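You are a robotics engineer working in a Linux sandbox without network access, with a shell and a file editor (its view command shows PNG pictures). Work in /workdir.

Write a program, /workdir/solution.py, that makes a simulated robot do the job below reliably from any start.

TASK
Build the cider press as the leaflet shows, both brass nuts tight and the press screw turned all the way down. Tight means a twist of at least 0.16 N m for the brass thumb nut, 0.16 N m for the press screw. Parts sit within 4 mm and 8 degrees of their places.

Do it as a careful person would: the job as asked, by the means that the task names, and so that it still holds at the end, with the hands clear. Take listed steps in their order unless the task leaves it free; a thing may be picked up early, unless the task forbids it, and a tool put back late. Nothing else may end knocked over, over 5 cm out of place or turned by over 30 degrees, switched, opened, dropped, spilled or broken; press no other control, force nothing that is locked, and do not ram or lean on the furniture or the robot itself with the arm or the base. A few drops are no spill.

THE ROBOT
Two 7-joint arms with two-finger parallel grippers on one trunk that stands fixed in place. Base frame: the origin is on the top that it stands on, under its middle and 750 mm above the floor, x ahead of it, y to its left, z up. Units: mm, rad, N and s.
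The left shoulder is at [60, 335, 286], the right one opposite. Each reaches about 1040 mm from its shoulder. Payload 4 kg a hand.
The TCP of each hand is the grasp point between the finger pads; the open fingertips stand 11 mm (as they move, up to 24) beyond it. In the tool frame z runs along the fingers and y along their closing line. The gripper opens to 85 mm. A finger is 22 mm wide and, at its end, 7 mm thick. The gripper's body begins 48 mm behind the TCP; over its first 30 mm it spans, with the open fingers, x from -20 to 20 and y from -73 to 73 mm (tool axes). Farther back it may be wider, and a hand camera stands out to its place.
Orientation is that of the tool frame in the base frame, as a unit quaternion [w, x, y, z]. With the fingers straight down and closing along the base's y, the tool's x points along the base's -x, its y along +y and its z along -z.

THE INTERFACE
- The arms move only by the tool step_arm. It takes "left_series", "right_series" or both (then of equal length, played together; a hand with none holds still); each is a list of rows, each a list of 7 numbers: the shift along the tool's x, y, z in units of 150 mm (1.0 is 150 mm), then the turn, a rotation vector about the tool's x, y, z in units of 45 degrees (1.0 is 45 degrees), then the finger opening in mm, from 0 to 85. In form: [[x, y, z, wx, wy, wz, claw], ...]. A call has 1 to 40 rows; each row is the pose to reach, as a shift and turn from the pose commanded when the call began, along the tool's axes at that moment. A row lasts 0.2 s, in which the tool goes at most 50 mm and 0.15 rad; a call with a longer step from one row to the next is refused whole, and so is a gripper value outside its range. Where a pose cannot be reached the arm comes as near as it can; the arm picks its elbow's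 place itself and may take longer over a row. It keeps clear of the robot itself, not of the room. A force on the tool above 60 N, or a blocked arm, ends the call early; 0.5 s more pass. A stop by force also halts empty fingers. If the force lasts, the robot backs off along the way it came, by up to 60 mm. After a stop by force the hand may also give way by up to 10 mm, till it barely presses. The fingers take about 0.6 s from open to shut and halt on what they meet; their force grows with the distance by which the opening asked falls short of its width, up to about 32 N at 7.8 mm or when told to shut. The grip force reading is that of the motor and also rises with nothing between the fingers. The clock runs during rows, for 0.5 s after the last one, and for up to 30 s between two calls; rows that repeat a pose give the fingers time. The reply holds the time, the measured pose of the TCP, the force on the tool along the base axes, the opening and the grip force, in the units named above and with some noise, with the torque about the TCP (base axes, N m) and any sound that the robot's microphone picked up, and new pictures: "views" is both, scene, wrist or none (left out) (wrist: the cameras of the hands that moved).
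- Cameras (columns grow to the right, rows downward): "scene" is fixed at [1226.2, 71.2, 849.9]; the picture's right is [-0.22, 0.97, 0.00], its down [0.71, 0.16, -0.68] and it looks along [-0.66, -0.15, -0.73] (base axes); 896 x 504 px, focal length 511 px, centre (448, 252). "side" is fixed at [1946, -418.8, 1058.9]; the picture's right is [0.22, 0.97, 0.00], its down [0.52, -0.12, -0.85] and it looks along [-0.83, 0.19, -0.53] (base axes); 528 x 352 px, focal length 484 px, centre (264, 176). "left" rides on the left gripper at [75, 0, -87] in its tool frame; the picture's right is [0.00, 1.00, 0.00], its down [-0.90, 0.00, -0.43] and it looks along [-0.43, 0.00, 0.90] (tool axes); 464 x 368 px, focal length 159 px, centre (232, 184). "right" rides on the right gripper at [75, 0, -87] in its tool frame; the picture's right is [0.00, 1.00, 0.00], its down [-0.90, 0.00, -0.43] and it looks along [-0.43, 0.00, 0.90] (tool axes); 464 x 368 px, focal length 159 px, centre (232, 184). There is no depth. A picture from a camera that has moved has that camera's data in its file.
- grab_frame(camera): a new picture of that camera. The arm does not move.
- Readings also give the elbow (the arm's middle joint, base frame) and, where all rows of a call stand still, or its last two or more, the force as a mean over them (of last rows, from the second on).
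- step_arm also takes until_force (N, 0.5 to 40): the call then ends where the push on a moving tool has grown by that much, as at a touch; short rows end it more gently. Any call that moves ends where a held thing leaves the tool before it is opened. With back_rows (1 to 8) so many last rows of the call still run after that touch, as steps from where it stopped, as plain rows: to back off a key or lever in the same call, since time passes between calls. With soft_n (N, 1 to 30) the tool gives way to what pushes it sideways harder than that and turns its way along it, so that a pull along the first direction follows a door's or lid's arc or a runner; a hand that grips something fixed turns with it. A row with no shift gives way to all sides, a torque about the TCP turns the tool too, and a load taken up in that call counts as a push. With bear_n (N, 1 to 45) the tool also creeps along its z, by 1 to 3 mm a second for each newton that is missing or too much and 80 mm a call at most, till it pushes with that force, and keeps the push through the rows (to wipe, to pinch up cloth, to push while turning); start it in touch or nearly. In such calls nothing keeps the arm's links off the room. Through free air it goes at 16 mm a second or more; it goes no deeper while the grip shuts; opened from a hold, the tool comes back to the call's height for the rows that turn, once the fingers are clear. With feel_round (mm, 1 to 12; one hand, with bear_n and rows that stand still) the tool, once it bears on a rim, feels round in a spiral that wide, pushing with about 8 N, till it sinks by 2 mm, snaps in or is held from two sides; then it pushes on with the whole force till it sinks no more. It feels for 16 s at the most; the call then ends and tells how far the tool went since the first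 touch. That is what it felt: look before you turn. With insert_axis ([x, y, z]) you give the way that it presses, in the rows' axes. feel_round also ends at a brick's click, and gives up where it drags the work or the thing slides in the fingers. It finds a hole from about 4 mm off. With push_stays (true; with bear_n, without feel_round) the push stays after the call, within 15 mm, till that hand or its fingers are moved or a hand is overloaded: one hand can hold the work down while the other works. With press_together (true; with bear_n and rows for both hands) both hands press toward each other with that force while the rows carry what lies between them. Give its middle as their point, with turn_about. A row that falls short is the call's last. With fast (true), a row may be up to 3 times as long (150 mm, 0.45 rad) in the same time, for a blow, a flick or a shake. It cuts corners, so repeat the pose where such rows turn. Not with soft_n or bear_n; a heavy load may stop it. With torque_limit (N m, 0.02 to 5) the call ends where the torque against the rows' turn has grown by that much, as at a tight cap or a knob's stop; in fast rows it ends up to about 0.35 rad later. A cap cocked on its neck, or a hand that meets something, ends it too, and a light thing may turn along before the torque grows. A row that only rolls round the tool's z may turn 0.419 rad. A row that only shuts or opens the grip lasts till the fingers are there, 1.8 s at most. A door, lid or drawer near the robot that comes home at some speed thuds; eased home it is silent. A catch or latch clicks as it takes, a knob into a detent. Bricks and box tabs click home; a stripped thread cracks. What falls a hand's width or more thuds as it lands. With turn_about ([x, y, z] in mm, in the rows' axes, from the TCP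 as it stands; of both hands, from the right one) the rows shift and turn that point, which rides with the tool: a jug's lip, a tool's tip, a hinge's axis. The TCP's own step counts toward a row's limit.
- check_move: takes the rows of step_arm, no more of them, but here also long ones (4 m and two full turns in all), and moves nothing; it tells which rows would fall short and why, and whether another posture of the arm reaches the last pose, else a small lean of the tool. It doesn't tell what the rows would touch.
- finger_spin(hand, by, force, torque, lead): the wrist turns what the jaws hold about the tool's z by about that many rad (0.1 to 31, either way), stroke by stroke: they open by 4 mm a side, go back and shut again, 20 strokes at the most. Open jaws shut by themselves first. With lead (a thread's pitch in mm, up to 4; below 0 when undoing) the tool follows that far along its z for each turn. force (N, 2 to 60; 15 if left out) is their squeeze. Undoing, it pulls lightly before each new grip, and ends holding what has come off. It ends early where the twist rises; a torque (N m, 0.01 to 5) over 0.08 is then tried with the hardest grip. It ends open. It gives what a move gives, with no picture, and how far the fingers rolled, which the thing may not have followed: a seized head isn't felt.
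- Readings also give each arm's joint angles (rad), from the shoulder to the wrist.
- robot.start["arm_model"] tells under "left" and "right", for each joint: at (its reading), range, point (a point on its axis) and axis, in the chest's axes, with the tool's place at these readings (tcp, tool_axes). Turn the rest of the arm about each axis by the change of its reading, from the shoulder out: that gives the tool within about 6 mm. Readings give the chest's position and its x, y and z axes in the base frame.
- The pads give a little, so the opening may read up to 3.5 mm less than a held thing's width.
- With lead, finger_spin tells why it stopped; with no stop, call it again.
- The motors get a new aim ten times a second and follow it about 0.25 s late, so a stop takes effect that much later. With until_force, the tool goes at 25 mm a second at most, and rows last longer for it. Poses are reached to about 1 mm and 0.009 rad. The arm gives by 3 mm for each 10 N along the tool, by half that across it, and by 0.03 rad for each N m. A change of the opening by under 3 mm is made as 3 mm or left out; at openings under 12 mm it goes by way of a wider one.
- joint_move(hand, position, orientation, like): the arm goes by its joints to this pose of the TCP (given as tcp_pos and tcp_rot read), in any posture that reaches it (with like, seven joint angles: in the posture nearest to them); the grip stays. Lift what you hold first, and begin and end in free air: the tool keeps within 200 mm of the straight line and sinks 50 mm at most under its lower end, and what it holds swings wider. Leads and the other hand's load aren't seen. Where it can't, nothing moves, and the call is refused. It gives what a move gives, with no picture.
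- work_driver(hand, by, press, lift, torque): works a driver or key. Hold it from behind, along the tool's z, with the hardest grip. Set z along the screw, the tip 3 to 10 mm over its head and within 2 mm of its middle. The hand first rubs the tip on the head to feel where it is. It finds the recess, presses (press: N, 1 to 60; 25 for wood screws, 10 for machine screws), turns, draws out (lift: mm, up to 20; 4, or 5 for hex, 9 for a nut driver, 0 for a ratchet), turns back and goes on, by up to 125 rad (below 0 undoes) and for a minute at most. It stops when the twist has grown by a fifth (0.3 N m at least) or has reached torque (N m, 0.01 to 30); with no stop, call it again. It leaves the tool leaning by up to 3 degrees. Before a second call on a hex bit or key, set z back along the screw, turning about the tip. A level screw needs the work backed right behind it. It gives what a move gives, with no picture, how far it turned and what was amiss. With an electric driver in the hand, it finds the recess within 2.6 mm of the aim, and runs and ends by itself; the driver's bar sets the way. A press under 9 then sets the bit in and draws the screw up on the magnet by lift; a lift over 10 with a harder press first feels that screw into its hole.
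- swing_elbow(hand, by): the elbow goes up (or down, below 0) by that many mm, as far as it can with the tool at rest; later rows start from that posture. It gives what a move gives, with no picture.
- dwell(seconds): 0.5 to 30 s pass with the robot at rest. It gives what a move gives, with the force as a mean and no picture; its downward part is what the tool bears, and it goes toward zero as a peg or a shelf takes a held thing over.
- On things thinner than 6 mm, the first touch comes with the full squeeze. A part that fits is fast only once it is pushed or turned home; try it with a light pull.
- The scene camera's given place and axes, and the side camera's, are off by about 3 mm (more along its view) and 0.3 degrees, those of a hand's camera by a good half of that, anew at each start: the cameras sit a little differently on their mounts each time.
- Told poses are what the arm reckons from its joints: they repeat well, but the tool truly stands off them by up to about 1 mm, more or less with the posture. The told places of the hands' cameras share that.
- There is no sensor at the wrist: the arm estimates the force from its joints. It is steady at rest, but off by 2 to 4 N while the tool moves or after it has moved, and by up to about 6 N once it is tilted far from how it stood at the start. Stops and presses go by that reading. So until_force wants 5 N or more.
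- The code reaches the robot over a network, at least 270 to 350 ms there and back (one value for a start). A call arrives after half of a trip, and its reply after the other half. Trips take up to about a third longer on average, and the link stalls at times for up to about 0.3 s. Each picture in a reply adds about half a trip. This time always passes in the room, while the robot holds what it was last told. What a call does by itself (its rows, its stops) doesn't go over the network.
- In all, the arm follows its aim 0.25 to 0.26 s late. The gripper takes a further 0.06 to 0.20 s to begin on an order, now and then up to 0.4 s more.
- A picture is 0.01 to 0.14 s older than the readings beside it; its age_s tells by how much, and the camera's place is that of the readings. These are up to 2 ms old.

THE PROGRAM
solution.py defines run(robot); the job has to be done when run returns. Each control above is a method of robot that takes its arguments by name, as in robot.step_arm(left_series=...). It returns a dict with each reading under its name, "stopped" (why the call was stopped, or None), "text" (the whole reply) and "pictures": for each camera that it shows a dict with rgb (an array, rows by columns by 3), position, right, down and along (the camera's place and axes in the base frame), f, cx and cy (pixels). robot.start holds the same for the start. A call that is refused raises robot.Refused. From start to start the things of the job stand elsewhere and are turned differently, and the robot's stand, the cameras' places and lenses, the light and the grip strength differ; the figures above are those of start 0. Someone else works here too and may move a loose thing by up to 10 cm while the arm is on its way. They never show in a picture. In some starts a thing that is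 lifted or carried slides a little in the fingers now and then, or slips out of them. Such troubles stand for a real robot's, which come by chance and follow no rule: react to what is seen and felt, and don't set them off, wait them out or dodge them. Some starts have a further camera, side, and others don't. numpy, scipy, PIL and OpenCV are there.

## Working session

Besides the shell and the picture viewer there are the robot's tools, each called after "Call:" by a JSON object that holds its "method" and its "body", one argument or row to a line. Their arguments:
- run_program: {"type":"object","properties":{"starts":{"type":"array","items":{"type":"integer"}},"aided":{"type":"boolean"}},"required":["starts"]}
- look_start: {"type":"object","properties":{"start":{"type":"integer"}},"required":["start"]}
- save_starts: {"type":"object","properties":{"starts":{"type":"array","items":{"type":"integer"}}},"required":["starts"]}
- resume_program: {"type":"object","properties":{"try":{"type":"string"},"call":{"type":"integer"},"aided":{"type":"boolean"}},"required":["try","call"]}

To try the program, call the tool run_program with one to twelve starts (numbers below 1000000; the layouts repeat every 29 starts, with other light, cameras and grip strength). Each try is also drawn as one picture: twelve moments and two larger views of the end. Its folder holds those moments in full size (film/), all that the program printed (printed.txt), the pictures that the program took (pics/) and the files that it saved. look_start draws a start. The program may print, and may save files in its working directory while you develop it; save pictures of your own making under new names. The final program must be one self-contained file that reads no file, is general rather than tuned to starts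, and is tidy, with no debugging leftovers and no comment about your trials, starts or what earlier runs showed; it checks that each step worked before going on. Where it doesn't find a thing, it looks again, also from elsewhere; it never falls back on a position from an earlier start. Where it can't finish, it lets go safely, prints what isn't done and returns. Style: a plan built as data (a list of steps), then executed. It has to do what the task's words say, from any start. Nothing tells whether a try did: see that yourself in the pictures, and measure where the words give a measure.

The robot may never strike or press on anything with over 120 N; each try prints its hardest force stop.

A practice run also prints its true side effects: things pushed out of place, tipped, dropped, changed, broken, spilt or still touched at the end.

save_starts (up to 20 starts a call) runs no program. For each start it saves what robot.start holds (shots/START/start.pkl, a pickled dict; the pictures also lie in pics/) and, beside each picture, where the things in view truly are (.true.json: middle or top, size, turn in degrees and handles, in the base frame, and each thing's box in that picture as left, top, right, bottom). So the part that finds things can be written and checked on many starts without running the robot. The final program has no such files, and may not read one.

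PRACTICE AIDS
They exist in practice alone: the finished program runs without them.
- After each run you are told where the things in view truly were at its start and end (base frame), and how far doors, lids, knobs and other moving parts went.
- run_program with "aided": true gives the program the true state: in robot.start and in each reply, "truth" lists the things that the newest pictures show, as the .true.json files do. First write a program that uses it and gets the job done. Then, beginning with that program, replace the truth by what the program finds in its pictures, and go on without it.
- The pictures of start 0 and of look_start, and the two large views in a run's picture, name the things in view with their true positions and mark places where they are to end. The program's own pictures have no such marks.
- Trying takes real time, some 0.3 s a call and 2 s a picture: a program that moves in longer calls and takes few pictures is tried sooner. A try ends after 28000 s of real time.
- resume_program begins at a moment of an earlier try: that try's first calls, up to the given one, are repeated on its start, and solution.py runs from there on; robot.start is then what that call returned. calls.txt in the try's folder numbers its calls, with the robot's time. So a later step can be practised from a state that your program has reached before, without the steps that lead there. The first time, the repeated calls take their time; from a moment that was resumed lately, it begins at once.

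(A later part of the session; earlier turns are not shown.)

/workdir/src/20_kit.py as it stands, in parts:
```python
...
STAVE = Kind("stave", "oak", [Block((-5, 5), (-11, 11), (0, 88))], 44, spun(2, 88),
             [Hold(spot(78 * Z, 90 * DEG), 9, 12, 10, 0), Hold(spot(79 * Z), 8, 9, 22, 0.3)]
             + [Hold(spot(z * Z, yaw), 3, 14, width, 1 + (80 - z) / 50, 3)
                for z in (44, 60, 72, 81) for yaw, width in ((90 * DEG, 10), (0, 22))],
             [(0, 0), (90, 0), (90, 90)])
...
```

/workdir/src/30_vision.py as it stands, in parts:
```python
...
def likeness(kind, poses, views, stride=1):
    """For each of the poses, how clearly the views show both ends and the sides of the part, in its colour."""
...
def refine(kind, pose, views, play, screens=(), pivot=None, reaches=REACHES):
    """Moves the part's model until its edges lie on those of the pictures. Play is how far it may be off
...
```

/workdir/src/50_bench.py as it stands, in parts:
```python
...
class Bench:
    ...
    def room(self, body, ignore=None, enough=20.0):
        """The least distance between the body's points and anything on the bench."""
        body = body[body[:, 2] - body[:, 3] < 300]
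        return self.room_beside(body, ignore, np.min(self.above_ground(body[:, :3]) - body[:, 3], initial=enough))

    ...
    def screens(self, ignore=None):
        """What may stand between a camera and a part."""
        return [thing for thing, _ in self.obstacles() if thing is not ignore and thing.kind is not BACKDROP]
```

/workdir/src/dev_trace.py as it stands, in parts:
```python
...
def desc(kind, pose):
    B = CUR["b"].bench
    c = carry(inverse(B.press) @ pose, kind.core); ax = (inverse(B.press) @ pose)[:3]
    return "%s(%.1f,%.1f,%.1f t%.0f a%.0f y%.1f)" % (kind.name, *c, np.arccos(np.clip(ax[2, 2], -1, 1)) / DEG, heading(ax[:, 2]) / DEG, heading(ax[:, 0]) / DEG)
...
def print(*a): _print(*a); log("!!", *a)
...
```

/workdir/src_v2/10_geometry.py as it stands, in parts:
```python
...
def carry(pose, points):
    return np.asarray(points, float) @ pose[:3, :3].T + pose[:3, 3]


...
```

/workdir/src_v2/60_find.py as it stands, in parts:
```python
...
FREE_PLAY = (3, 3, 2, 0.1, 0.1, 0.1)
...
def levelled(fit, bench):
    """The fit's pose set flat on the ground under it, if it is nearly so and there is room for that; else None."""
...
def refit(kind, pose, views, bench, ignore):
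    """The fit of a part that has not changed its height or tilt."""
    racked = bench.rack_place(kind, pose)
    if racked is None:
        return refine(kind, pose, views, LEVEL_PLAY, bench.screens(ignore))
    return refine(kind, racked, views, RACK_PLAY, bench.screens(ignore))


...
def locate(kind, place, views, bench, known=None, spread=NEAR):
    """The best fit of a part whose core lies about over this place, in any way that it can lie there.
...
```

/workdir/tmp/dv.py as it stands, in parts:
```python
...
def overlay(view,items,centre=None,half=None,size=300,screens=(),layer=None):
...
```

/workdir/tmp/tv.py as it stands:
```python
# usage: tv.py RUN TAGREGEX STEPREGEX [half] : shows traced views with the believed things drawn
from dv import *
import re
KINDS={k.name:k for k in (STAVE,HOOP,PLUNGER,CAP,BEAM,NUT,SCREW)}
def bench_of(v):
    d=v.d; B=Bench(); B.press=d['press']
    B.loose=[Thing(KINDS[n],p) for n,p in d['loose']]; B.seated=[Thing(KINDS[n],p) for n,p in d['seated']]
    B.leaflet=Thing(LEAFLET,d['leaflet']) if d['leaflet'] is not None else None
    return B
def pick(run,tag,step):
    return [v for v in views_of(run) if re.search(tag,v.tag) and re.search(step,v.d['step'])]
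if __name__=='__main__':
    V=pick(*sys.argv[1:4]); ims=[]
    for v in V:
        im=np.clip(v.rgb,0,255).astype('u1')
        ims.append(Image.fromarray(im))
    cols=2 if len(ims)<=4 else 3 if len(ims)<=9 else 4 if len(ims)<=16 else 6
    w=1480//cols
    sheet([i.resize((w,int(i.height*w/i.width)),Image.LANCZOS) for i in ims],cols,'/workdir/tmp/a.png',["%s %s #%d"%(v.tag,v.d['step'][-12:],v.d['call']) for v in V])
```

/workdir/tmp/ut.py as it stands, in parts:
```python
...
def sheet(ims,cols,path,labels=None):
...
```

```bash
cd /workdir && cut -c1-200 runs/025_start8/log.txt | grep -v "^    off" | grep -v "locate leads [5-9]\|locate leads 1[0-9]\|plan none 0.0" | grep -v "see_seated\|sieve" | tail -60; echo; echo ---- 0; grep -B12 -A3 "did not shut\|fell short" runs/025_start0/log.txt | cut -c1-260
```

```text
  width 10.0
  see_load stave sup 0.57 d [ 0.08 -0.01  0.  ] [ 0.    0.34 -0.  ] 1
  see_load stave sup 0.57 d [ 0.08 -0.02  0.  ] [ 0.    0.34 -0.  ] 1
  feel touch [14.5  51.88 27.1 ] left 6.1 F [0.7, -0.8, 1.9]
== set stave 6  #192 756s
  plan left w10 tip [-0.  0. 66.] lean 0/0 ease 1.00/1.00 -> stave(13.7,-51.2,71.0 t0 a0 y105.0) 0.1s
  width 10.0
  DROP stave row 1 [-280.85   40.13   23.64]
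!! set stave 6: the stave slipped out of the fingers
  locate leads 4 stave(-281.0,38.1,53.0 t0 a6 y-0.0) 0.37 11.1s
  locate look_closer 2 stave(-281.0,38.3,53.0 t0 a17 y0.0) 0.46 0.7s
STOCK 113s 7 cap(155.8,-135.1,17.0 t0 a-10 y118.9) nut(254.7,-165.5,12.3 t12 a-84 y-119.1) nut(382.5,-125.8,19.0 t0 a-52 y149.5) screw(-65.7,-169.6,25.9 t78 a-44 y26.1) plunger(-165.4,65.1,21.0 t0 a-7
== set stave 6  #238 889s
  plan left w10 tip [-0.  0. 66.] lean 0/0 ease 1.00/1.00 -> stave(13.7,-51.2,71.0 t0 a0 y105.0) 0.1s
  width 10.0
  see_load stave sup 0.44 d [-0.45 -0.06 -0.  ] [ 0.    0.05 -0.  ] 1
  see_load stave sup 0.44 d [-0.46 -0.06 -0.  ] [ 0.    0.05 -0.  ] 1
  feel touch [ 14.11 -50.74  27.2 ] left 6.2 F [0.5, -0.7, 1.2]
== set stave 7  #251 941s
  plan left w10 tip [-0.  0. 66.] lean 0/0 ease 0.86/1.00 -> stave(-13.7,51.2,71.0 t0 a0 y-75.0) 0.1s
  width 10.0
  DROP stave row 9 [-161.69    1.62  210.  ]
   #257 step_arm t=658.5 heard: thud
!! set stave 7: the stave slipped out of the fingers
  locate leads 4 stave(-162.7,5.5,53.0 t0 a135 y144.0) 0.27 14.5s
  locate look_closer 2 stave(-164.0,4.7,53.0 t0 a99 y141.2) 0.44 1.2s
STOCK 124s 6 stave(-164.0,4.7,53.0 t0 a99 y141.2) cap(155.8,-135.1,17.0 t0 a-10 y118.9) nut(254.7,-165.5,12.3 t12 a-84 y-119.1) nut(382.5,-125.8,19.0 t0 a-52 y149.5) screw(-65.7,-169.6,25.9 t78 a-44 y
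== set stave 7  #300 1100s
  locate examine 2 stave(-167.5,-7.7,28.5 t85 a77 y166.9) 0.08 1.0s
!! set stave 7: the stave is no longer where it was
  locate leads 4 stave(-162.3,4.3,53.0 t0 a158 y142.9) 0.23 14.4s
  locate look_closer 2 stave(-163.9,4.9,53.0 t0 a87 y140.0) 0.43 0.8s
STOCK 139s 6 stave(-163.9,4.9,53.0 t0 a87 y140.0) cap(155.8,-135.1,17.0 t0 a-10 y118.9) nut(254.7,-165.5,12.3 t12 a-84 y-119.1) nut(382.5,-125.8,19.0 t0 a-52 y149.5) screw(-65.7,-169.6,25.9 t78 a-44 y
== set stave 7  #352 1256s
  locate examine 2 stave(-162.8,4.6,53.0 t0 a-171 y144.1) 0.09 0.8s
!! set stave 7: the stave is no longer where it was
  locate leads 4 stave(-161.0,3.7,53.0 t0 a-147 y146.3) 0.40 14.1s
  locate look_closer 2 stave(-163.4,5.1,53.0 t0 a-147 y145.9) 0.58 0.8s
STOCK 106s 6 stave(-163.4,5.1,53.0 t0 a-147 y145.9) cap(155.8,-135.1,17.0 t0 a-10 y118.9) nut(254.7,-165.5,12.3 t12 a-84 y-119.1) nut(382.5,-125.8,19.0 t0 a-52 y149.5) screw(-65.7,-169.6,25.9 t78 a-44
== set stave 7  #398 1382s
  locate examine 2 stave(-164.0,5.5,53.0 t0 a-144 y142.8) 0.28 0.8s
!! set stave 7: the stave is no longer where it was
  locate leads 4 stave(-161.7,4.1,53.0 t0 a161 y146.6) 0.25 10.3s
  locate look_closer 2 stave(-164.1,4.8,53.0 t0 a97 y141.3) 0.50 0.8s
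STOCK 116s 6 stave(-164.1,4.8,53.0 t0 a97 y141.3) cap(155.8,-135.1,17.0 t0 a-10 y118.9) nut(254.7,-165.5,12.3 t12 a-84 y-119.1) nut(382.5,-125.8,19.0 t0 a-52 y149.5) screw(-65.7,-169.6,25.9 t78 a-44 y
== set stave 7  #452 1521s
  locate examine 2 stave(-166.0,-1.1,32.4 t88 a77 y166.6) 0.11 1.0s
!! set stave 7: the stave is no longer where it was
  locate leads 4 stave(-162.1,4.7,53.0 t0 a146 y138.9) 0.26 12.8s
  locate look_closer 2 stave(-163.6,4.9,53.0 t0 a143 y137.2) 0.29 1.5s
  locate look_closer 2 stave(-363.4,-58.5,107.0 t91 a89 y179.1) 0.14 0.6s
  locate look_closer 2 stave(-363.0,16.9,106.5 t92 a89 y179.5) 0.29 0.6s
  locate look_closer 2 stave(-363.4,-1.4,98.4 t32 a-90 y-2.2) 0.39 0.6s
STOCK 137s 6 stave(-363.4,-1.4,98.4 t32 a-90 y-2.2) cap(155.8,-135.1,17.0 t0 a-10 y118.9) nut(254.7,-165.5,12.3 t12 a-84 y-119.1) nut(382.5,-125.8,19.0 t0 a-52 y149.5) screw(-65.7,-169.6,25.9 t78 a-44
== set stave 7  #515 1673s
  locate examine 2 stave(-362.5,-15.1,108.5 t88 a74 y164.3) 0.07 0.7s
!! set stave 7: the stave is no longer where it was
!! Not done: set stave 7; set stave 8
END #524 1692s legs 285 lifts 6 max [ 31.39 999.     0.57   1.53   1.97] min [ -5.6  119.28   0.     0.6    0.03]
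cpu 235s mem 358 MB

---- 0
  feel touch [-278.69  -78.69  109.63] left 18.6 F [0.2, 0.3, 1.4]
  feel touch [-280.1   -77.71  109.63] left 18.6 F [0.8, -0.6, 1.0]
  feel touch [-281.51  -77.85  109.55] left 18.6 F [-0.2, 0.4, 2.0]
  feel touch [-282.57  -78.01  109.52] left 18.5 F [0.0, 0.3, 1.9]
  feel touch [-283.57  -79.69  109.7 ] left 18.7 F [0.0, -0.1, 2.5]
  feel touch [-282.93  -81.13  109.37] left 18.4 F [-1.4, 0.5, 2.6]
  feel touch [-281.59  -81.65  109.74] left 18.7 F [0.9, 0.2, 2.0]
  feel touch [-280.81  -82.11  109.52] left 18.5 F [0.2, -0.2, 1.6]
   #255 step_arm t=637.2 heard: thud
  plan left w10 tip [ 0. -0. 22.] lean 0/0 ease 1.00/1.00 -> stave(37.5,-37.5,71.0 t180 a45 y-45.0) 0.1s
    off [ 0.21 -0.84  1.79] [ 3.54 -7.82  2.45] [ 0.96  0.7  -0.07  1.2   0.05  1.26 -0.21]
    off [ 0.2   1.57 -0.13] [ 0.67  2.08 -0.23] [ 1.09  0.97 -0.06  0.98  0.05  1.19 -0.36]
!! set stave 4: the fingers did not shut on the stave as they should
   #300 step_arm t=732.6 left hand out of reach, approached as far as the arm can: row 3 (row 3: the arm would meet the other arm; short by 5.0 mm and 0.052 rad)
    off [ 14.02 -20.99 -26.93] [ -47.5   -21.09 -177.64] [ 1.52  0.9   0.16  1.04  0.19  1.14 -1.15]
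!! set stave 4: the left arm fell short of its pose
   #301 step_arm t=733.6 left hand out of reach, approached as far as the arm can: row 1 (row 1: the arm would meet the other arm; short by 7.0 mm and 0.0 rad)
    off [-13.07   3.5   42.4 ] [-1.64  0.33 -2.25] [ 1.52  0.9   0.16  1.04  0.19  1.13 -1.15]
  locate leads 4 stave(-237.7,-82.3,28.7 t89 a0 y77.4) 0.55 13.3s
```

```bash
cd /workdir/tmp && python tv.py 025_start8 "examine" "stave 7"
```

```text
(no output)
```

View /workdir/tmp/a.png

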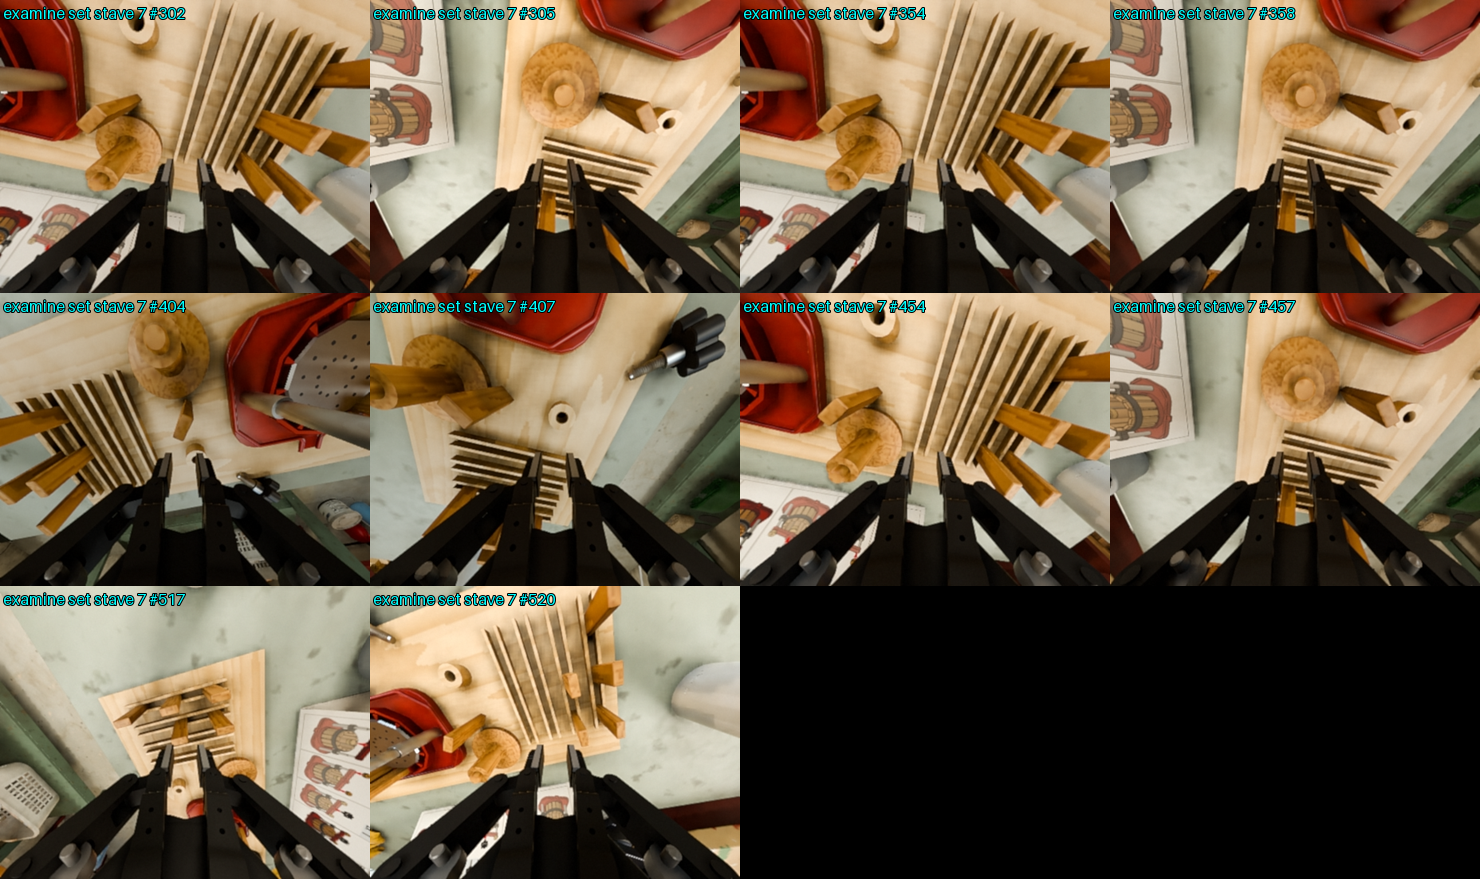

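```bash
cd /workdir/tmp && cat > t1.py <<'E'
from tv import *
V=pick("025_start8","examine","stave 7")
ims=[]
for k in range(0,8,2):
    vs=V[k:k+2]; B=bench_of(vs[0]); th=B.loose[0]
    print(desc(B,th))
    scr=B.screens(th)
    f=refine(STAVE,th.pose,vs,FREE_PLAY,scr); print(' free',desc(B,f),f.support,likeness(STAVE,f.pose[None],vs))
    g=refit(STAVE,th.pose,vs,B,th); print(' level',desc(B,g),g.support,likeness(STAVE,g.pose[None],vs), levelled(f,B) is not None, B.room(np.insert(carry(g.pose,STAVE.skin),3,0,1),th))
    h=locate(STAVE,th.core,vs,B,th); print(' loc',desc(B,h),h.support)
    for v in vs: ims.append(Image.fromarray(overlay(v,[(STAVE,g.pose)],size=370)))
    for v in vs: ims.append(Image.fromarray(overlay(v,[(STAVE,g.pose)],size=370,layer='oak')))
sheet(ims,4,'/workdir/tmp/a.png',['']*len(ims))
E
OMP_NUM_THREADS=1 python t1.py
```

```text
stave(-164.0,4.7,53.0 t0 a99 y141.2)
 free stave(-162.4,4.5,53.0 t2 a157 y143.9) 0.6189187818406169 [0.37]
 level stave(-162.8,4.6,53.0 t0 a128 y143.5) 0.2153176189706925 [0.2] True -2.474088844905964e-07
 loc stave(-167.5,-7.7,28.5 t85 a77 y166.9) 0.08333428743324645
stave(-163.9,4.9,53.0 t0 a87 y140.0)
 free stave(-162.4,4.3,53.5 t2 a157 y144.0) 0.613094639270452 [0.37]
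 level stave(-162.9,4.7,53.0 t0 a119 y143.6) 0.21469645086995337 [0.22] True -1.942418208500385e-07
 loc stave(-162.8,4.6,53.0 t0 a-171 y144.1) 0.09039101231075418
stave(-163.4,5.1,53.0 t0 a-147 y145.9)
 free stave(-163.0,4.6,52.5 t2 a149 y143.1) 0.5323207706778 [0.49]
 level stave(-164.0,5.5,53.0 t0 a-146 y143.5) 0.27397904105312754 [0.36] True -1.5681689333746363e-06
 loc stave(-164.0,5.5,53.0 t0 a-144 y142.8) 0.27937492320388524
stave(-164.1,4.8,53.0 t0 a97 y141.3)
 free stave(-162.4,4.4,53.1 t2 a160 y144.0) 0.6174693606671209 [0.39]
 level stave(-162.8,5.0,53.0 t0 a119 y144.2) 0.19534362536734673 [0.21] True -1.250731216373424e-07
 loc stave(-166.0,-1.1,32.4 t88 a77 y166.6) 0.10552732329724313
```

View /workdir/tmp/a.png

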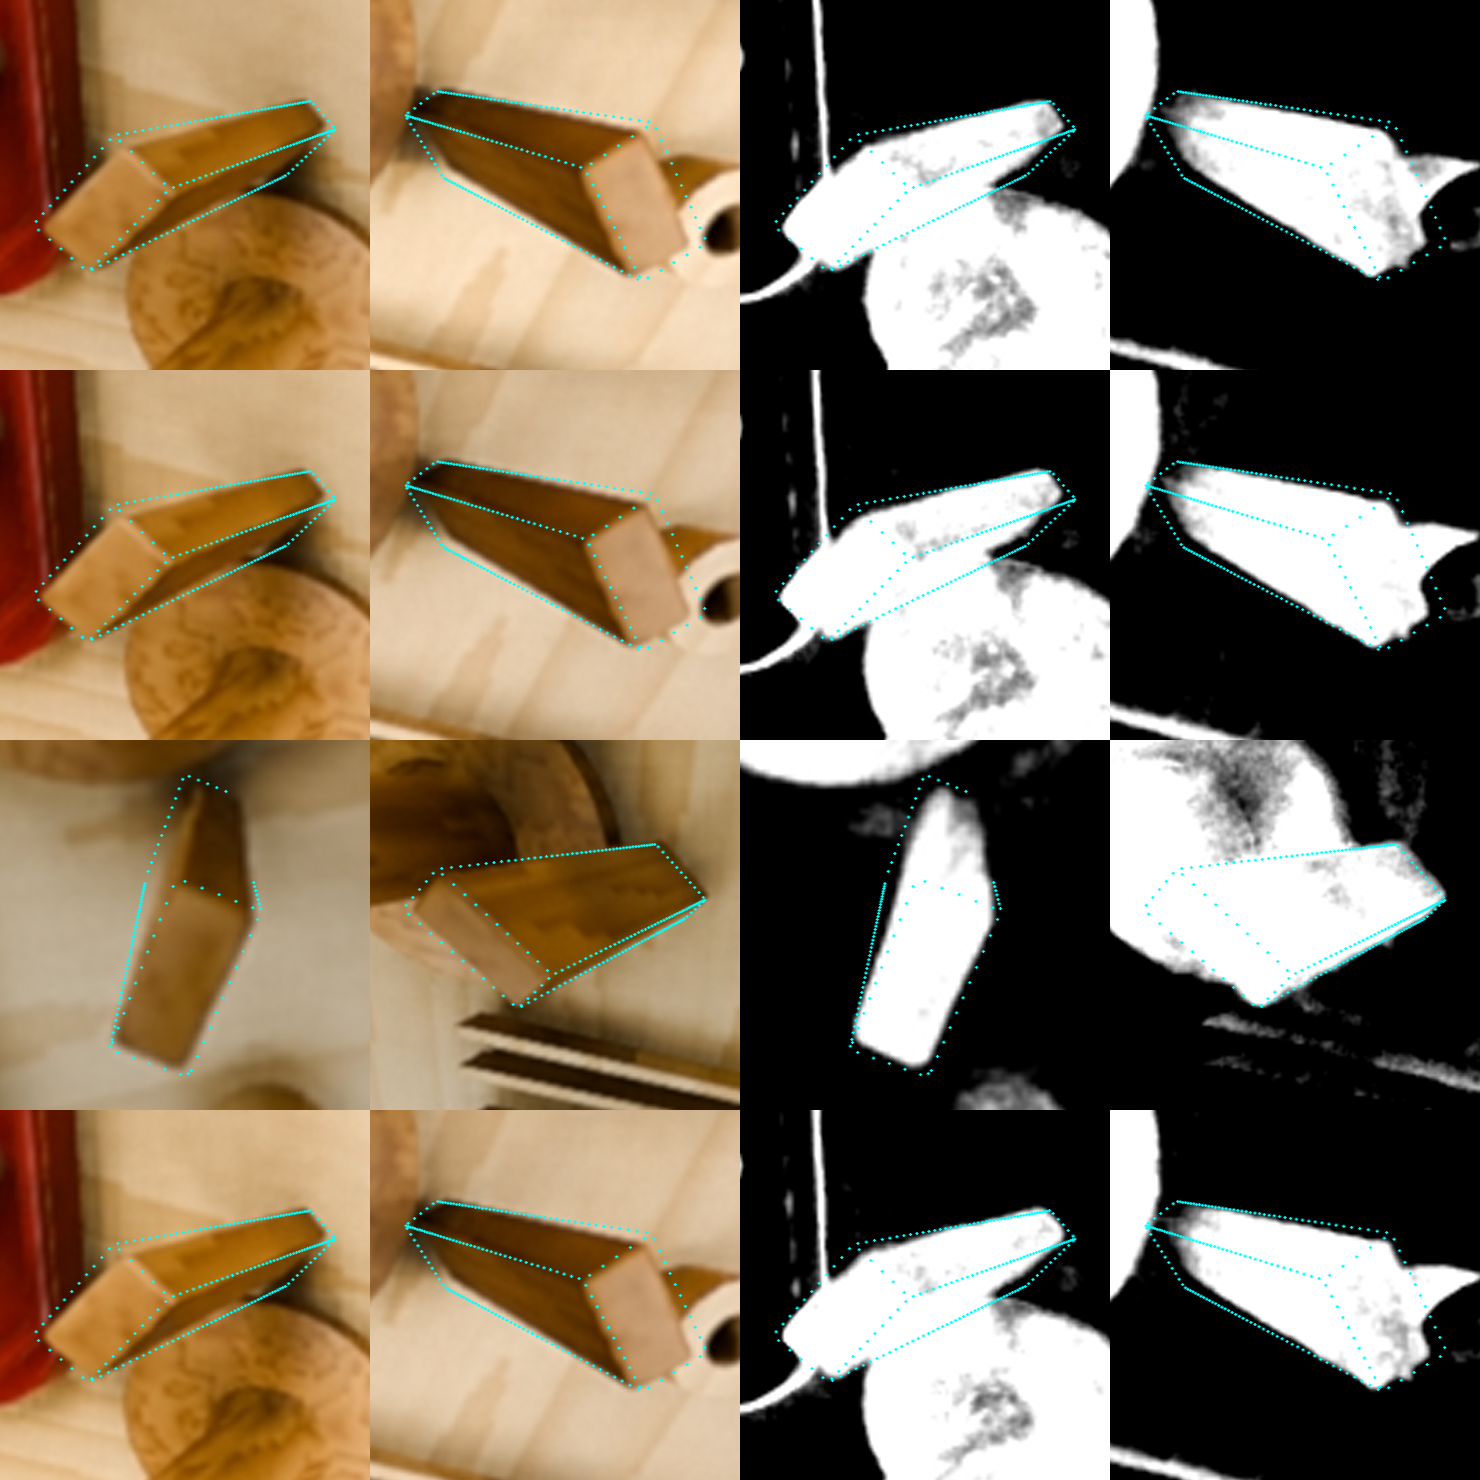

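```bash
cd /workdir && cut -c1-200 runs/025_start0/log.txt | grep -v "^    off" | grep -v "locate leads [5-9]\|locate leads 1[0-9]\|plan none 0.0" | awk '/feel touch/{n++; if(n>3 && prev) next; prev=1; print; next} {n=0; prev=0; print}' | grep -v "see_seated\|sieve" | tail -n +12 | head -110
```

```text
  DROP stave row 5 [-239.07  -79.93   53.9 ]
!! set stave 1: the stave slipped out of the fingers
  locate leads 4 stave(-239.0,-80.9,53.0 t0 a36 y-0.0) 0.56 13.1s
STOCK 90s 12 nut(358.0,-165.0,15.6 t44 a-95 y178.0) nut(412.7,-53.1,13.5 t34 a-7 y44.3) cap(280.9,-153.8,17.0 t0 a-63 y-145.7) screw(-181.8,-22.2,33.7 t89 a82 y170.2) plunger(-165.2,64.9,21.0 t0 a-36 
== set stave 1  #118 471s
  plan left w10 tip [-0.   -1.17 60.71] lean 10/10 ease 1.00/1.00 -> stave(51.2,13.7,71.0 t0 a0 y15.0) 0.3s
  width 9.9
  see_load stave sup 0.70 d [ 0.26  0.02 -0.01] [ 0.   -0.22  0.  ] 1
  see_load stave sup 0.70 d [ 0.26  0.02 -0.01] [ 0.   -0.23  0.  ] 1
  feel touch [51.81 12.87 26.88] left 5.9 F [-0.6, 0.3, 0.6]
== set stave 2  #131 539s
  plan left w10 tip [-0.   -1.33 60.71] lean 10/10 ease 1.00/1.00 -> stave(51.2,-13.7,71.0 t0 a0 y-15.0) 0.7s
  width 9.9
  see_load stave sup 0.52 d [-0.12 -0.17  0.01] [ 0.   -0.21 -0.  ] 1
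  see_load stave sup 0.52 d [-0.12 -0.17  0.01] [ 0.   -0.21 -0.  ] 1
  feel touch [ 51.92 -13.03  27.13] left 6.1 F [-0.8, 0.2, 2.0]
== set stave 3  #144 591s
  plan left w10 tip [-0.  0. 66.] lean 0/0 ease 1.00/1.00 -> stave(37.5,37.5,71.0 t0 a0 y45.0) 0.1s
  width 9.9
  see_load stave sup 0.67 d [-0.02 -0.22  0.  ] [ 0.01  0.17 -0.  ] 1
  see_load stave sup 0.67 d [-0.02 -0.23  0.  ] [ 0.01  0.17 -0.  ] 1
  feel touch [37.39 37.12 27.1 ] left 6.1 F [0.4, 0.0, 0.4]
== set stave 4  #157 639s
  plan left w10 tip [-0.  0. 66.] lean 0/0 ease 1.00/1.00 -> stave(37.5,-37.5,71.0 t0 a0 y135.0) 0.1s
  width 9.9
  DROP stave row 3 [-93.69 -54.97 170.8 ]
   #164 step_arm t=432.1 heard: thud
!! set stave 4: the stave slipped out of the fingers
  locate leads 4 stave(-56.4,-22.5,46.5 t91 a41 y139.6) 0.67 13.3s
STOCK 97s 9 stave(-56.4,-22.5,46.5 t91 a41 y139.6) nut(358.0,-165.0,15.6 t44 a-95 y178.0) nut(412.7,-53.1,13.5 t34 a-7 y44.3) cap(280.9,-153.8,17.0 t0 a-63 y-145.7) screw(-181.8,-22.2,33.7 t89 a82 y17
== set stave 4  #201 771s
  locate examine 2 stave(-56.6,-23.4,48.3 t91 a41 y-150.0) 0.67 0.9s
  plan none 19.3s 4
  plan right w22 tip [ 9.5  -0.   13.87] lean 29/60 ease 0.87/1.00 -> stave(-281.0,-80.0,53.0 t180 a-90 y-180.0) 0.6s
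  take_hold stave sup 0.75 d [ 0.03 -0.57  0.02] [-0.14  0.    0.25] 1
  width 22.0
  see_load stave sup 0.33 d [ 0.04 -0.18 -0.07] [ 0.    0.14 -0.01] 1
  see_load stave sup 0.36 d [ 3.73  0.02 -0.82] [ 0.    1.54 -0.  ] 1
  feel touch [-280.88  -79.41  109.76] left 18.8 F [1.6, 0.2, 2.4]
  feel touch [-280.24  -80.97  109.89] left 18.9 F [0.2, -0.6, 0.9]
  feel touch [-281.52  -79.09  109.54] left 18.5 F [0.3, 0.3, 1.7]
   #255 step_arm t=637.2 heard: thud
  plan left w10 tip [ 0. -0. 22.] lean 0/0 ease 1.00/1.00 -> stave(37.5,-37.5,71.0 t180 a45 y-45.0) 0.1s
!! set stave 4: the fingers did not shut on the stave as they should
   #300 step_arm t=732.6 left hand out of reach, approached as far as the arm can: row 3 (row 3: the arm would meet the other arm; short by 5.0 mm and 0.052 rad)
!! set stave 4: the left arm fell short of its pose
   #301 step_arm t=733.6 left hand out of reach, approached as far as the arm can: row 1 (row 1: the arm would meet the other arm; short by 7.0 mm and 0.0 rad)
  locate leads 4 stave(-237.7,-82.3,28.7 t89 a0 y77.4) 0.55 13.3s
  locate look_closer 2 stave(-237.9,-83.0,30.3 t91 a-0 y103.5) 0.56 0.8s
STOCK 134s 9 stave(-237.9,-83.0,30.3 t91 a-0 y103.5) nut(358.0,-165.0,15.6 t44 a-95 y178.0) nut(412.7,-53.1,13.5 t34 a-7 y44.3) cap(280.9,-153.8,17.0 t0 a-63 y-145.7) screw(-181.8,-22.2,33.7 t89 a82 y
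== set stave 4  #347 1242s
  locate examine 2 stave(-238.0,-82.6,29.7 t90 a-0 y86.7) 0.59 0.6s
  plan none 4.6s 4
  plan left w22 tip [ 1.    0.   67.53] lean 30/60 ease 1.00/1.00 -> stave(-239.0,-80.0,53.0 t0 a0 y-180.0) 2.5s
  take_hold stave sup 0.62 d [0.37 0.03 0.22] [ 0.15  0.03 -0.26] 1
  width 22.4
  DROP stave row 3 [-264.18  -64.54  112.18]
   #361 step_arm t=877.1 heard: thud
!! set stave 4: the stave slipped out of the fingers
  locate leads 4 stave(-217.4,-78.2,25.9 t75 a159 y178.2) 0.57 10.0s
STOCK 83s 9 stave(-217.4,-78.2,25.9 t75 a159 y178.2) nut(358.0,-165.0,15.6 t44 a-95 y178.0) nut(412.7,-53.1,13.5 t34 a-7 y44.3) cap(280.9,-153.8,17.0 t0 a-63 y-145.7) screw(-181.8,-22.2,33.7 t89 a82 y
== set stave 4  #396 1383s
  locate examine 2 stave(-217.4,-78.4,25.6 t75 a159 y168.7) 0.64 0.8s
  plan none 3.6s 4
  plan left w22 tip [-1.9   0.   76.53] lean 15/60 ease 1.00/1.00 -> stave(-239.0,-80.0,53.0 t0 a0 y-180.0) 2.8s
  take_hold stave sup 0.70 d [-0.15 -0.18 -0.05] [-0.09 -0.02  0.35] 1
  width 22.4
  see_load stave sup 0.46 d [ 1.04  0.16 -0.15] [-0.    0.32  0.  ] 1
  see_load stave sup 0.46 d [ 1.04  0.16 -0.15] [-0.    0.32  0.  ] 1
  feel touch [-238.54  -80.8     7.74] left 4.8 F [-1.3, 1.6, 2.2]
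  plan left w10 tip [ 0. -0. 66.] lean 0/0 ease 1.00/1.00 -> stave(37.5,-37.5,71.0 t0 a0 y-45.0) 0.1s
  width 9.9
  see_load stave sup 0.47 d [ 0.19 -0.27  0.  ] [ 0.01 -0.08 -0.  ] 1
  see_load stave sup 0.47 d [ 0.19 -0.26  0.  ] [ 0.01 -0.08 -0.  ] 1
  feel touch [ 37.66 -38.31  27.2 ] left 6.2 F [0.3, -1.2, 0.1]
ALL RECOVERED
!! Not done: set stave 5; set stave 6
END #435 1526s legs 213 lifts 4 max [ 32.88 999.     0.99   1.78   2.08] min [-5.5  93.93  0.    0.45  0.01]
cpu 221s mem 369 MB
```

```bash
cd /workdir && cut -c1-200 runs/025_start2/log.txt | grep -v "^    off" | grep -v "locate leads [5-9]\|locate leads 1[0-9]\|plan none 0.0" | awk '/feel touch/{n++; if(n>3 && prev) next; prev=1; print; next} {n=0; prev=0; print}' | grep -v "see_seated\|sieve" | grep -A14 DROP | head -90
```

```text
  DROP stave row 0 [-148.12  -54.95  176.01]
   #71 step_arm t=197.5 heard: thud
!! set stave 1: the stave slipped out of the fingers
  locate leads 4 stave(-98.0,-85.9,20.0 t90 a145 y-124.7) 0.69 14.6s
STOCK 126s 12 stave(-98.0,-85.9,20.0 t90 a145 y-124.7) nut(216.6,-127.2,19.0 t0 a33 y-22.2) nut(375.2,-117.1,19.0 t0 a-45 y-67.5) cap(103.1,-164.0,13.8 t24 a-93 y148.5) screw(-149.9,-143.2,33.7 t87 a1
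== set stave 1  #113 461s
  locate examine 2 stave(-98.5,-85.9,20.0 t90 a146 y-124.5) 0.50 1.0s
  plan right w10 tip [ 0.   -3.03 13.1 ] lean 36/54 ease 0.50/0.80 -> stave(51.2,13.7,71.0 t180 a-75 y-165.0) 0.3s
    route h339 ease -0.25 room 20.0
  take_hold stave sup 0.38 d [-0.63  2.01  0.45] [-1.02 -0.01 -1.41] 1
  width 10.1
  see_load stave sup 0.31 d [ 0.07 -0.03 -0.03] [ 0.   -0.06  0.  ] 1
  see_load stave sup 0.31 d [ 0.08 -0.03 -0.03] [ 0.   -0.06 -0.  ] 1
  feel touch [ 51.55  13.81 115.05] left 6.0 F [0.6, 3.0, 0.6]
== set stave 2  #141 578s
--
  DROP stave row 7 [-204.79  -66.65  169.3 ]
   #176 step_arm t=474.0 heard: thud
!! set stave 4: the stave slipped out of the fingers
  locate leads 4 stave(-205.5,-65.8,53.0 t0 a151 y30.1) 0.57 14.0s
STOCK 93s 9 stave(-205.5,-65.8,53.0 t0 a151 y30.1) nut(216.6,-127.2,19.0 t0 a33 y-22.2) nut(375.2,-117.1,19.0 t0 a-45 y-67.5) cap(103.1,-164.0,13.8 t24 a-93 y148.5) screw(-149.9,-143.2,33.7 t87 a106 y
== set stave 4  #211 821s
  locate examine 2 stave(-205.3,-66.5,53.0 t0 a64 y34.0) 0.49 1.2s
  plan left w10 tip [-0.  0. 66.] lean 0/0 ease 1.00/1.00 -> stave(37.5,-37.5,71.0 t0 a0 y135.0) 0.1s
  take_hold stave sup 0.58 d [-0.27 -0.17  0.  ] [ 0.01 -0.    1.65] 1
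  width 10.1
  see_load stave sup 0.54 d [-0.24 -0.2  -0.  ] [ 0.   -0.01 -0.  ] 1
  see_load stave sup 0.53 d [-0.23 -0.2  -0.  ] [ 0. -0. -0.] 1
  feel touch [ 38.25 -36.77  27.1 ] left 6.1 F [0.3, 1.1, 1.4]
== set stave 5  #231 906s
  plan left w10 tip [-0.  0. 66.] lean 0/0 ease 1.00/1.00 -> stave(13.7,51.2,71.0 t0 a0 y-105.0) 0.1s
--
  DROP stave row 2 [-72.89  31.46 209.6 ]
   #267 step_arm t=708.8 heard: thud
!! set stave 7: the stave slipped out of the fingers
  locate leads 4 stave(6.2,104.4,14.0 t90 a17 y-174.7) 0.60 14.1s
STOCK 91s 6 stave(6.2,104.4,14.0 t90 a17 y-174.7) nut(216.6,-127.2,19.0 t0 a33 y-22.2) nut(375.2,-117.1,19.0 t0 a-45 y-67.5) cap(103.1,-164.0,13.8 t24 a-93 y148.5) screw(-149.9,-143.2,33.7 t87 a106 y-
== set stave 7  #301 1154s
  locate examine 2 stave(5.9,104.6,14.0 t90 a17 y143.7) 0.64 1.4s
  plan none 0.2s 4
  plan left w22 tip [-3.9  -0.   75.04] lean 43/47 ease 1.00/1.00 -> stave(-239.0,-80.0,53.0 t0 a0 y180.0) 1.0s
  take_hold stave sup 0.59 d [ 0.17 -0.06 -0.15] [-0.72  0.   -0.78] 1
  width 22.0
  see_load stave sup 0.19 d [ 1.09 -0.   -0.07] [ 0.  -0.2 -0. ] 1
  see_load stave sup 0.37 d [ 0.76  0.   -0.24] [ 0.   -0.69 -0.  ] 1
  feel touch [-238.85  -80.09   10.3 ] left 7.3 F [-0.5, -0.3, 0.5]
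  plan left w10 tip [ 0. -0. 66.] lean 0/0 ease 1.00/1.00 -> stave(-13.7,51.2,71.0 t0 a0 y105.0) 0.1s
```

```bash
cd /workdir && grep -h -A1 "would meet" runs/0*/log.txt runs/0*/printed.txt 2>/dev/null | cut -c1-220 | head -40; ls runs/025_start5/ runs/025_start5/film | head -40; grep -n "" runs/025_start5/calls.txt | sed -n 386,394p | cut -c1-250
```

```text
   #195 step_arm t=536.7 left hand out of reach, approached as far as the arm can: row 15 (row 15: the arm would meet the other arm; short by 11.0 mm and 0.14 rad)
    off [ 16.91 -41.1  -29.46] [-118.99  -38.42 -401.04] [ 1.43  0.69 -0.3   1.48  0.51  1.03 -1.28]
--
   #300 step_arm t=732.6 left hand out of reach, approached as far as the arm can: row 3 (row 3: the arm would meet the other arm; short by 5.0 mm and 0.052 rad)
    off [ 14.02 -20.99 -26.93] [ -47.5   -21.09 -177.64] [ 1.52  0.9   0.16  1.04  0.19  1.14 -1.15]
--
   #301 step_arm t=733.6 left hand out of reach, approached as far as the arm can: row 1 (row 1: the arm would meet the other arm; short by 7.0 mm and 0.0 rad)
    off [-13.07   3.5   42.4 ] [-1.64  0.33 -2.25] [ 1.52  0.9   0.16  1.04  0.19  1.13 -1.15]
--
   #391 step_arm t=1002.7 left hand out of reach, approached as far as the arm can: row 8 (row 8: the arm would meet the robot's body; short by 7.0 mm and 0.105 rad)
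    off [  7.77 -13.57  -3.17] [   4.39    0.9  -230.47] [ 1.47  0.8   0.09  1.2  -0.07  1.15 -1.09]
--
   #392 step_arm t=1004.1 left hand out of reach, approached as far as the arm can: row 2 (row 2: the arm would meet the other arm; short by 7.0 mm and 0.0 rad)
    off [-0.3   0.02 37.1 ] [-1.98  0.29 -1.98] [ 1.47  0.79  0.09  1.19 -0.07  1.17 -1.09]
runs/025_start5/:
calls.txt
film
film.png
log.txt
pics
printed.txt
solution.py
views.pkl

runs/025_start5/film:
00_0s.png
01_52s.png
02_107s.png
03_193s.png
04_300s.png
05_479s.png
06_665s.png
07_858s.png
08_1024s.png
09_1261s.png
10_1559s.png
11_1794s.png
386:386 991.1 s step_arm
387:387 994.3 s step_arm
388:388 995.4 s step_arm
389:389 998.9 s step_arm
390:390 999.9 s step_arm
391:391 1002.7 s step_arm
392:392 1004.1 s step_arm
393:393 1006.1 s step_arm
394:394 1007.1 s step_arm
```

View /workdir/runs/025_start5/film.png

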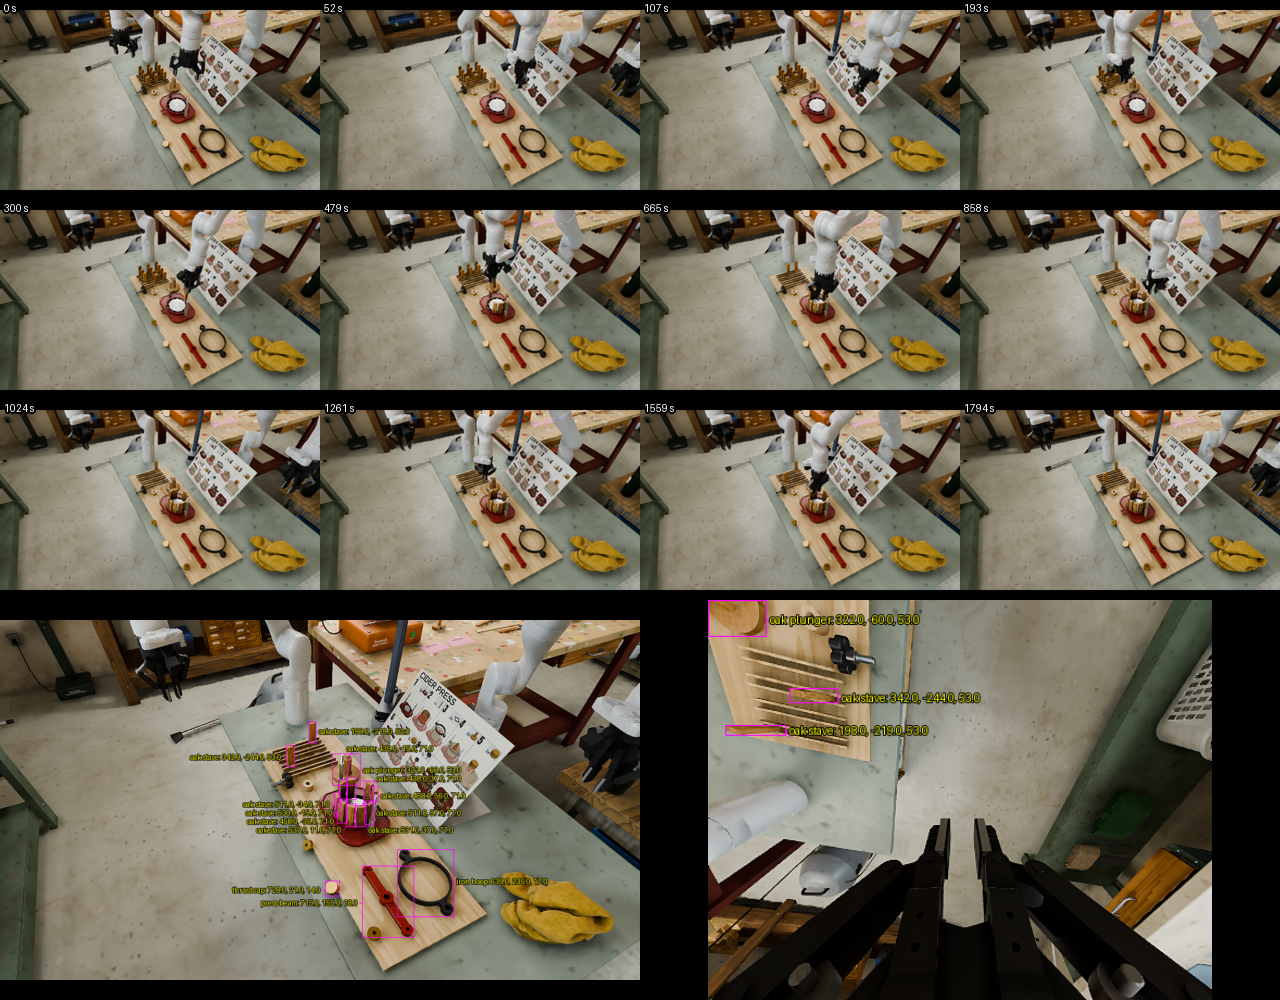

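```bash
cd /workdir/tmp && cat scene.py dry.py | head -150; ls ../shots | head -40 | tr '\n' ' '
```

```text
from tv import *
class Rob: pass
r=Rob(); r.start=pickle.load(open('/workdir/shots/0/start.pkl','rb'))
plan=make_plan()
def stock(run):
    d=pickle.load(open(f'/workdir/tmp/stock_{run}.pkl','rb')); B=Bench(); B.press=d['press']; B.leaflet=Thing(LEAFLET,d['leaflet'])
    if d['cloth']: B.cloth=Thing(Kind("cloth", None, [Round(72, (0, 55), at[:2]) for at in d['cloth']]), np.eye(4))
    B.loose=[Thing(KINDS[n],p) for n,p in d['loose']]
    caps=[t for t in B.loose if t.kind is CAP]
    if len(caps)>1: caps[1].kind=NUT
    if not any(t.kind is PLUNGER for t in B.loose): B.loose.append(Thing(PLUNGER,B.press@shift(-165,65,9)))
    return B
def upto(B,title):
    for step in plan:
        if title in step.title: return step
        if not isinstance(step,Place): continue
        th=[x for x in B.loose if x.kind is step.kind][0]
        B.loose.remove(th); th.pose=B.press@step.seat; B.seated.append(th)
def put(A,pose):
    A.aim=A.pose=pose; A.joints[6]=A.posture(pose).roll*A.roll_sense
# dry run of planning and routes with an ideal arm and perfect sight
from scene import *
import types
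class Refused(Exception): pass
r.Refused=Refused
STAT=[]
class DV:
    def __init__(s,pose): s.eye=carry(pose,CAMERA_PLACE)
def j5(arm,poses):
    p=arm.posture(poses); out=p.wrist-arm.shoulder; n=unit(np.cross(Z,out)); d=np.cross(n,unit(p.wrist-p.elbow)); t=poses[...,:3,2]
    return np.arctan2((t*n).sum(-1),(t*d).sum(-1))
def play(self,poses,views="none",**o):
    P=np.array([self.aim]+list(poses)); p=self.posture(P)
    e=self.ease(P); b=CUR['b']
    roll=np.unwrap(p.roll); a5=np.unwrap(j5(self,P))
    room=b.bench.room(self.body(P,self.opening,self.load)) if CUR.get('travel') else 99
    er=b.bench.room(self.body(P[[0,-1]],self.opening,self.load)) if CUR.get('travel') else 99
    STAT.append(dict(endroom=er,step=CUR.get('title'),side=self.side,travel=CUR.get('travel'),ease=e.min(),ends=min(e[0],e[-1]),bend=p.bend.min(),j5=np.abs(a5).max(),j7=np.abs(roll).max(),lean=p.lean.min(),length=p.length.max(),room=room,rows=len(P),
        rate=max(np.abs(np.diff(roll)).max(),np.abs(np.diff(a5)).max())))
    put(self,P[-1]); self.width=self.load.width if self.load else CUR.get('w') if self.opening==0 and CUR.get('w') else self.opening
    self.elbow=self.posture(self.pose).elbow
    return False
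Arm.play=play; Arm.look=lambda self,press: DV(self.pose); Arm.is_tangled=lambda s: False; Arm.lift_elbow=lambda s: None
CUR={}
_travel=Worker.travel
def travel(self,goal):
    CUR['travel']=True; t=time.time()
    try: _travel(self,goal)
    finally: CUR['travel']=False; CUR['t']=CUR.get('t',0)+time.time()-t
Worker.travel=travel
G=globals()
import dv,tv,scene
def setall(n,f):
    for m in (dv,tv,scene): setattr(m,n,f)
    G[n]=f
setall('locate',lambda kind,place,views,bench,known=None,**k: Fit(kind,known.pose,0.6 if kind is known.kind else 0.1))
setall('refit',lambda kind,pose,*a: Fit(kind,pose,0.6))
Builder.see_load=lambda s,v: None; Builder.see_guide=lambda s,k,v: np.eye(4); Builder.is_seated=lambda s,t: True
def work_in(s,goal,low): s.arm.creep(goal@inverse(s.arm.load.pose)); return True
Builder.work_in=work_in
_th=Builder.take_hold
def take_hold(s,thing,tr):
    CUR['w']=tr.width; CUR.setdefault('plans',[]).append(re.sub(r'\.\d| y[-\d.]+','',desc(s.bench,thing))+' %s w%.0f z%.1f %.0f/%.0f e%.2f/%.2f'%(tr.arm.side[0],tr.width,carry(tr.grasp,(0,0,fingertip(tr.width)))[2],angle_between((thing.pose@tr.grasp)[:3,2],-Z)/DEG,angle_between((tr.goal@tr.grasp)[:3,2],-Z)/DEG,tr.arm.ease(thing.pose@tr.grasp),tr.arm.ease(tr.goal@tr.grasp)))
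    try: _th(s,thing,tr)
    finally: CUR['w']=None
Builder.take_hold=take_hold
_drag=Builder.drag
def drag(s,thing,arm,hand,step): CUR['plans'].append(re.sub(r'\.\d| y[-\d.]+','',desc(s.bench,thing))+' DRAG%.0f'%np.linalg.norm(step[:3,3])); _drag(s,thing,arm,hand,step)
Builder.drag=drag
def builder(B):
    b=CUR['b']=Builder(r,plan); b.bench=B
    for a in b.arms: put(a,a.home); a.opening=a.width=24.
    return b
def bad(s): return s['ease']<min(s['ends'],0)-0.15 or s['room']<min(0.5,s['endroom']-.5) or s['j5']>2.3 or s['j7']>2.95 or s['bend']<0.25
def show(s): print('     BAD',' '.join('%s %.2f'%(k,s[k]) for k in 'travel ease ends bend j5 j7 lean length room endroom'.split()))
def do(b,step,verbose=True):
    CUR['title']=step.title; CUR['plans']=[]; n=len(STAT); t=time.time(); ok=True
    try: b.place(step)
    except Trouble as e: print('   TROUBLE',step.title,e,desc(b.bench,CUR['only']) if 'only' in CUR else ''); ok=False
    B=[s for s in STAT[n:] if bad(s)]
    if verbose or B or not ok: print('  ',' > '.join(CUR['plans']),'%.0fs'%(time.time()-t))
    for s in B: show(s)
    return ok,len(B),len(CUR['plans'])
def random_screw(B,rng):
    th=[t for t in B.loose if t.kind is SCREW][0]
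    while True:
        x,y=rng.uniform(-260,150),rng.uniform(-200,200)
        z=34 if -150<y<128 else 25
        pose=B.press@spot((x,y,z),rng.uniform(0,7))@turn(Y*90*DEG)@turn(Z*30*DEG)@shift(-SCREW.core)
        if B.room(np.insert(carry(pose,SCREW.skin),3,0,1),th)>-0.8 and B.room_beside(np.insert(carry(pose,SCREW.skin),3,0,1),th,9)>2: th.pose=pose; return
if __name__=='__main__':
    if sys.argv[1]=='all':
        for run in RUNS[int(sys.argv[2]):int(sys.argv[3])]:
            b=builder(stock(run)); print(run)
            for step in plan:
                if isinstance(step,Place): do(b,step,step.kind is not STAVE)
    if sys.argv[1]=='screw':
        res=[]
        for seed in range(int(sys.argv[2]),int(sys.argv[3])):
            rng=np.random.default_rng(seed); B=stock(RUNS[seed%len(RUNS)]); step=upto(B,'put the screw')
            if seed>=len(RUNS): random_screw(B,rng)
            b=builder(B); print(seed,end=''); res.append(do(b,step))
        res=np.array(res); print('ok',res[:,0].mean(),'bad',(res[:,1]>0).mean(),'moves',res[:,2].mean())
    if sys.argv[1]=='drop':
        kind=KINDS[sys.argv[2]]; res=[]
        for seed in range(int(sys.argv[3]),int(sys.argv[4])):
            rng=np.random.default_rng(seed); B=stock(RUNS[seed%len(RUNS)])
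            steps=[s for s in plan if isinstance(s,Place) and s.kind is kind]; step=upto(B,steps[rng.integers(len(steps))].title)
            th=[t for t in B.loose if t.kind is kind][0]
            while True:
                x,y=rng.uniform(-330,400),rng.uniform(-200,190)
                lies=[np.eye(4)]*(kind is not STAVE)+kind.on_side+([shift(0,0,15.5)@turn(X*np.pi)] if kind is NUT else [])
                lie=lies[rng.integers(len(lies))]
                pose=B.press@spot((x,y,9 if -156<y<134 else 0),rng.uniform(0,7))@lie
                sk=np.insert(carry(pose,kind.skin),3,0,1)
                if B.room(sk,th)>-0.8 and B.room_beside(sk,th,9)>0.5: th.pose=pose; break
            B.loose.sort(key=lambda t:t is not th)
            b=builder(B); print(seed,end=''); CUR['only']=th; res.append(do(b,step))
        res=np.array(res); print('ok',res[:,0].mean(),'bad',(res[:,1]>0).mean(),'moves',res[:,2].mean())
    print('travel cpu',CUR.get('t'))
0 1 10 11 12 13 14 15 16 17 18 19 2 20 21 22 23 24 25 26 27 28 3 4 5 6 7 8 9 
```

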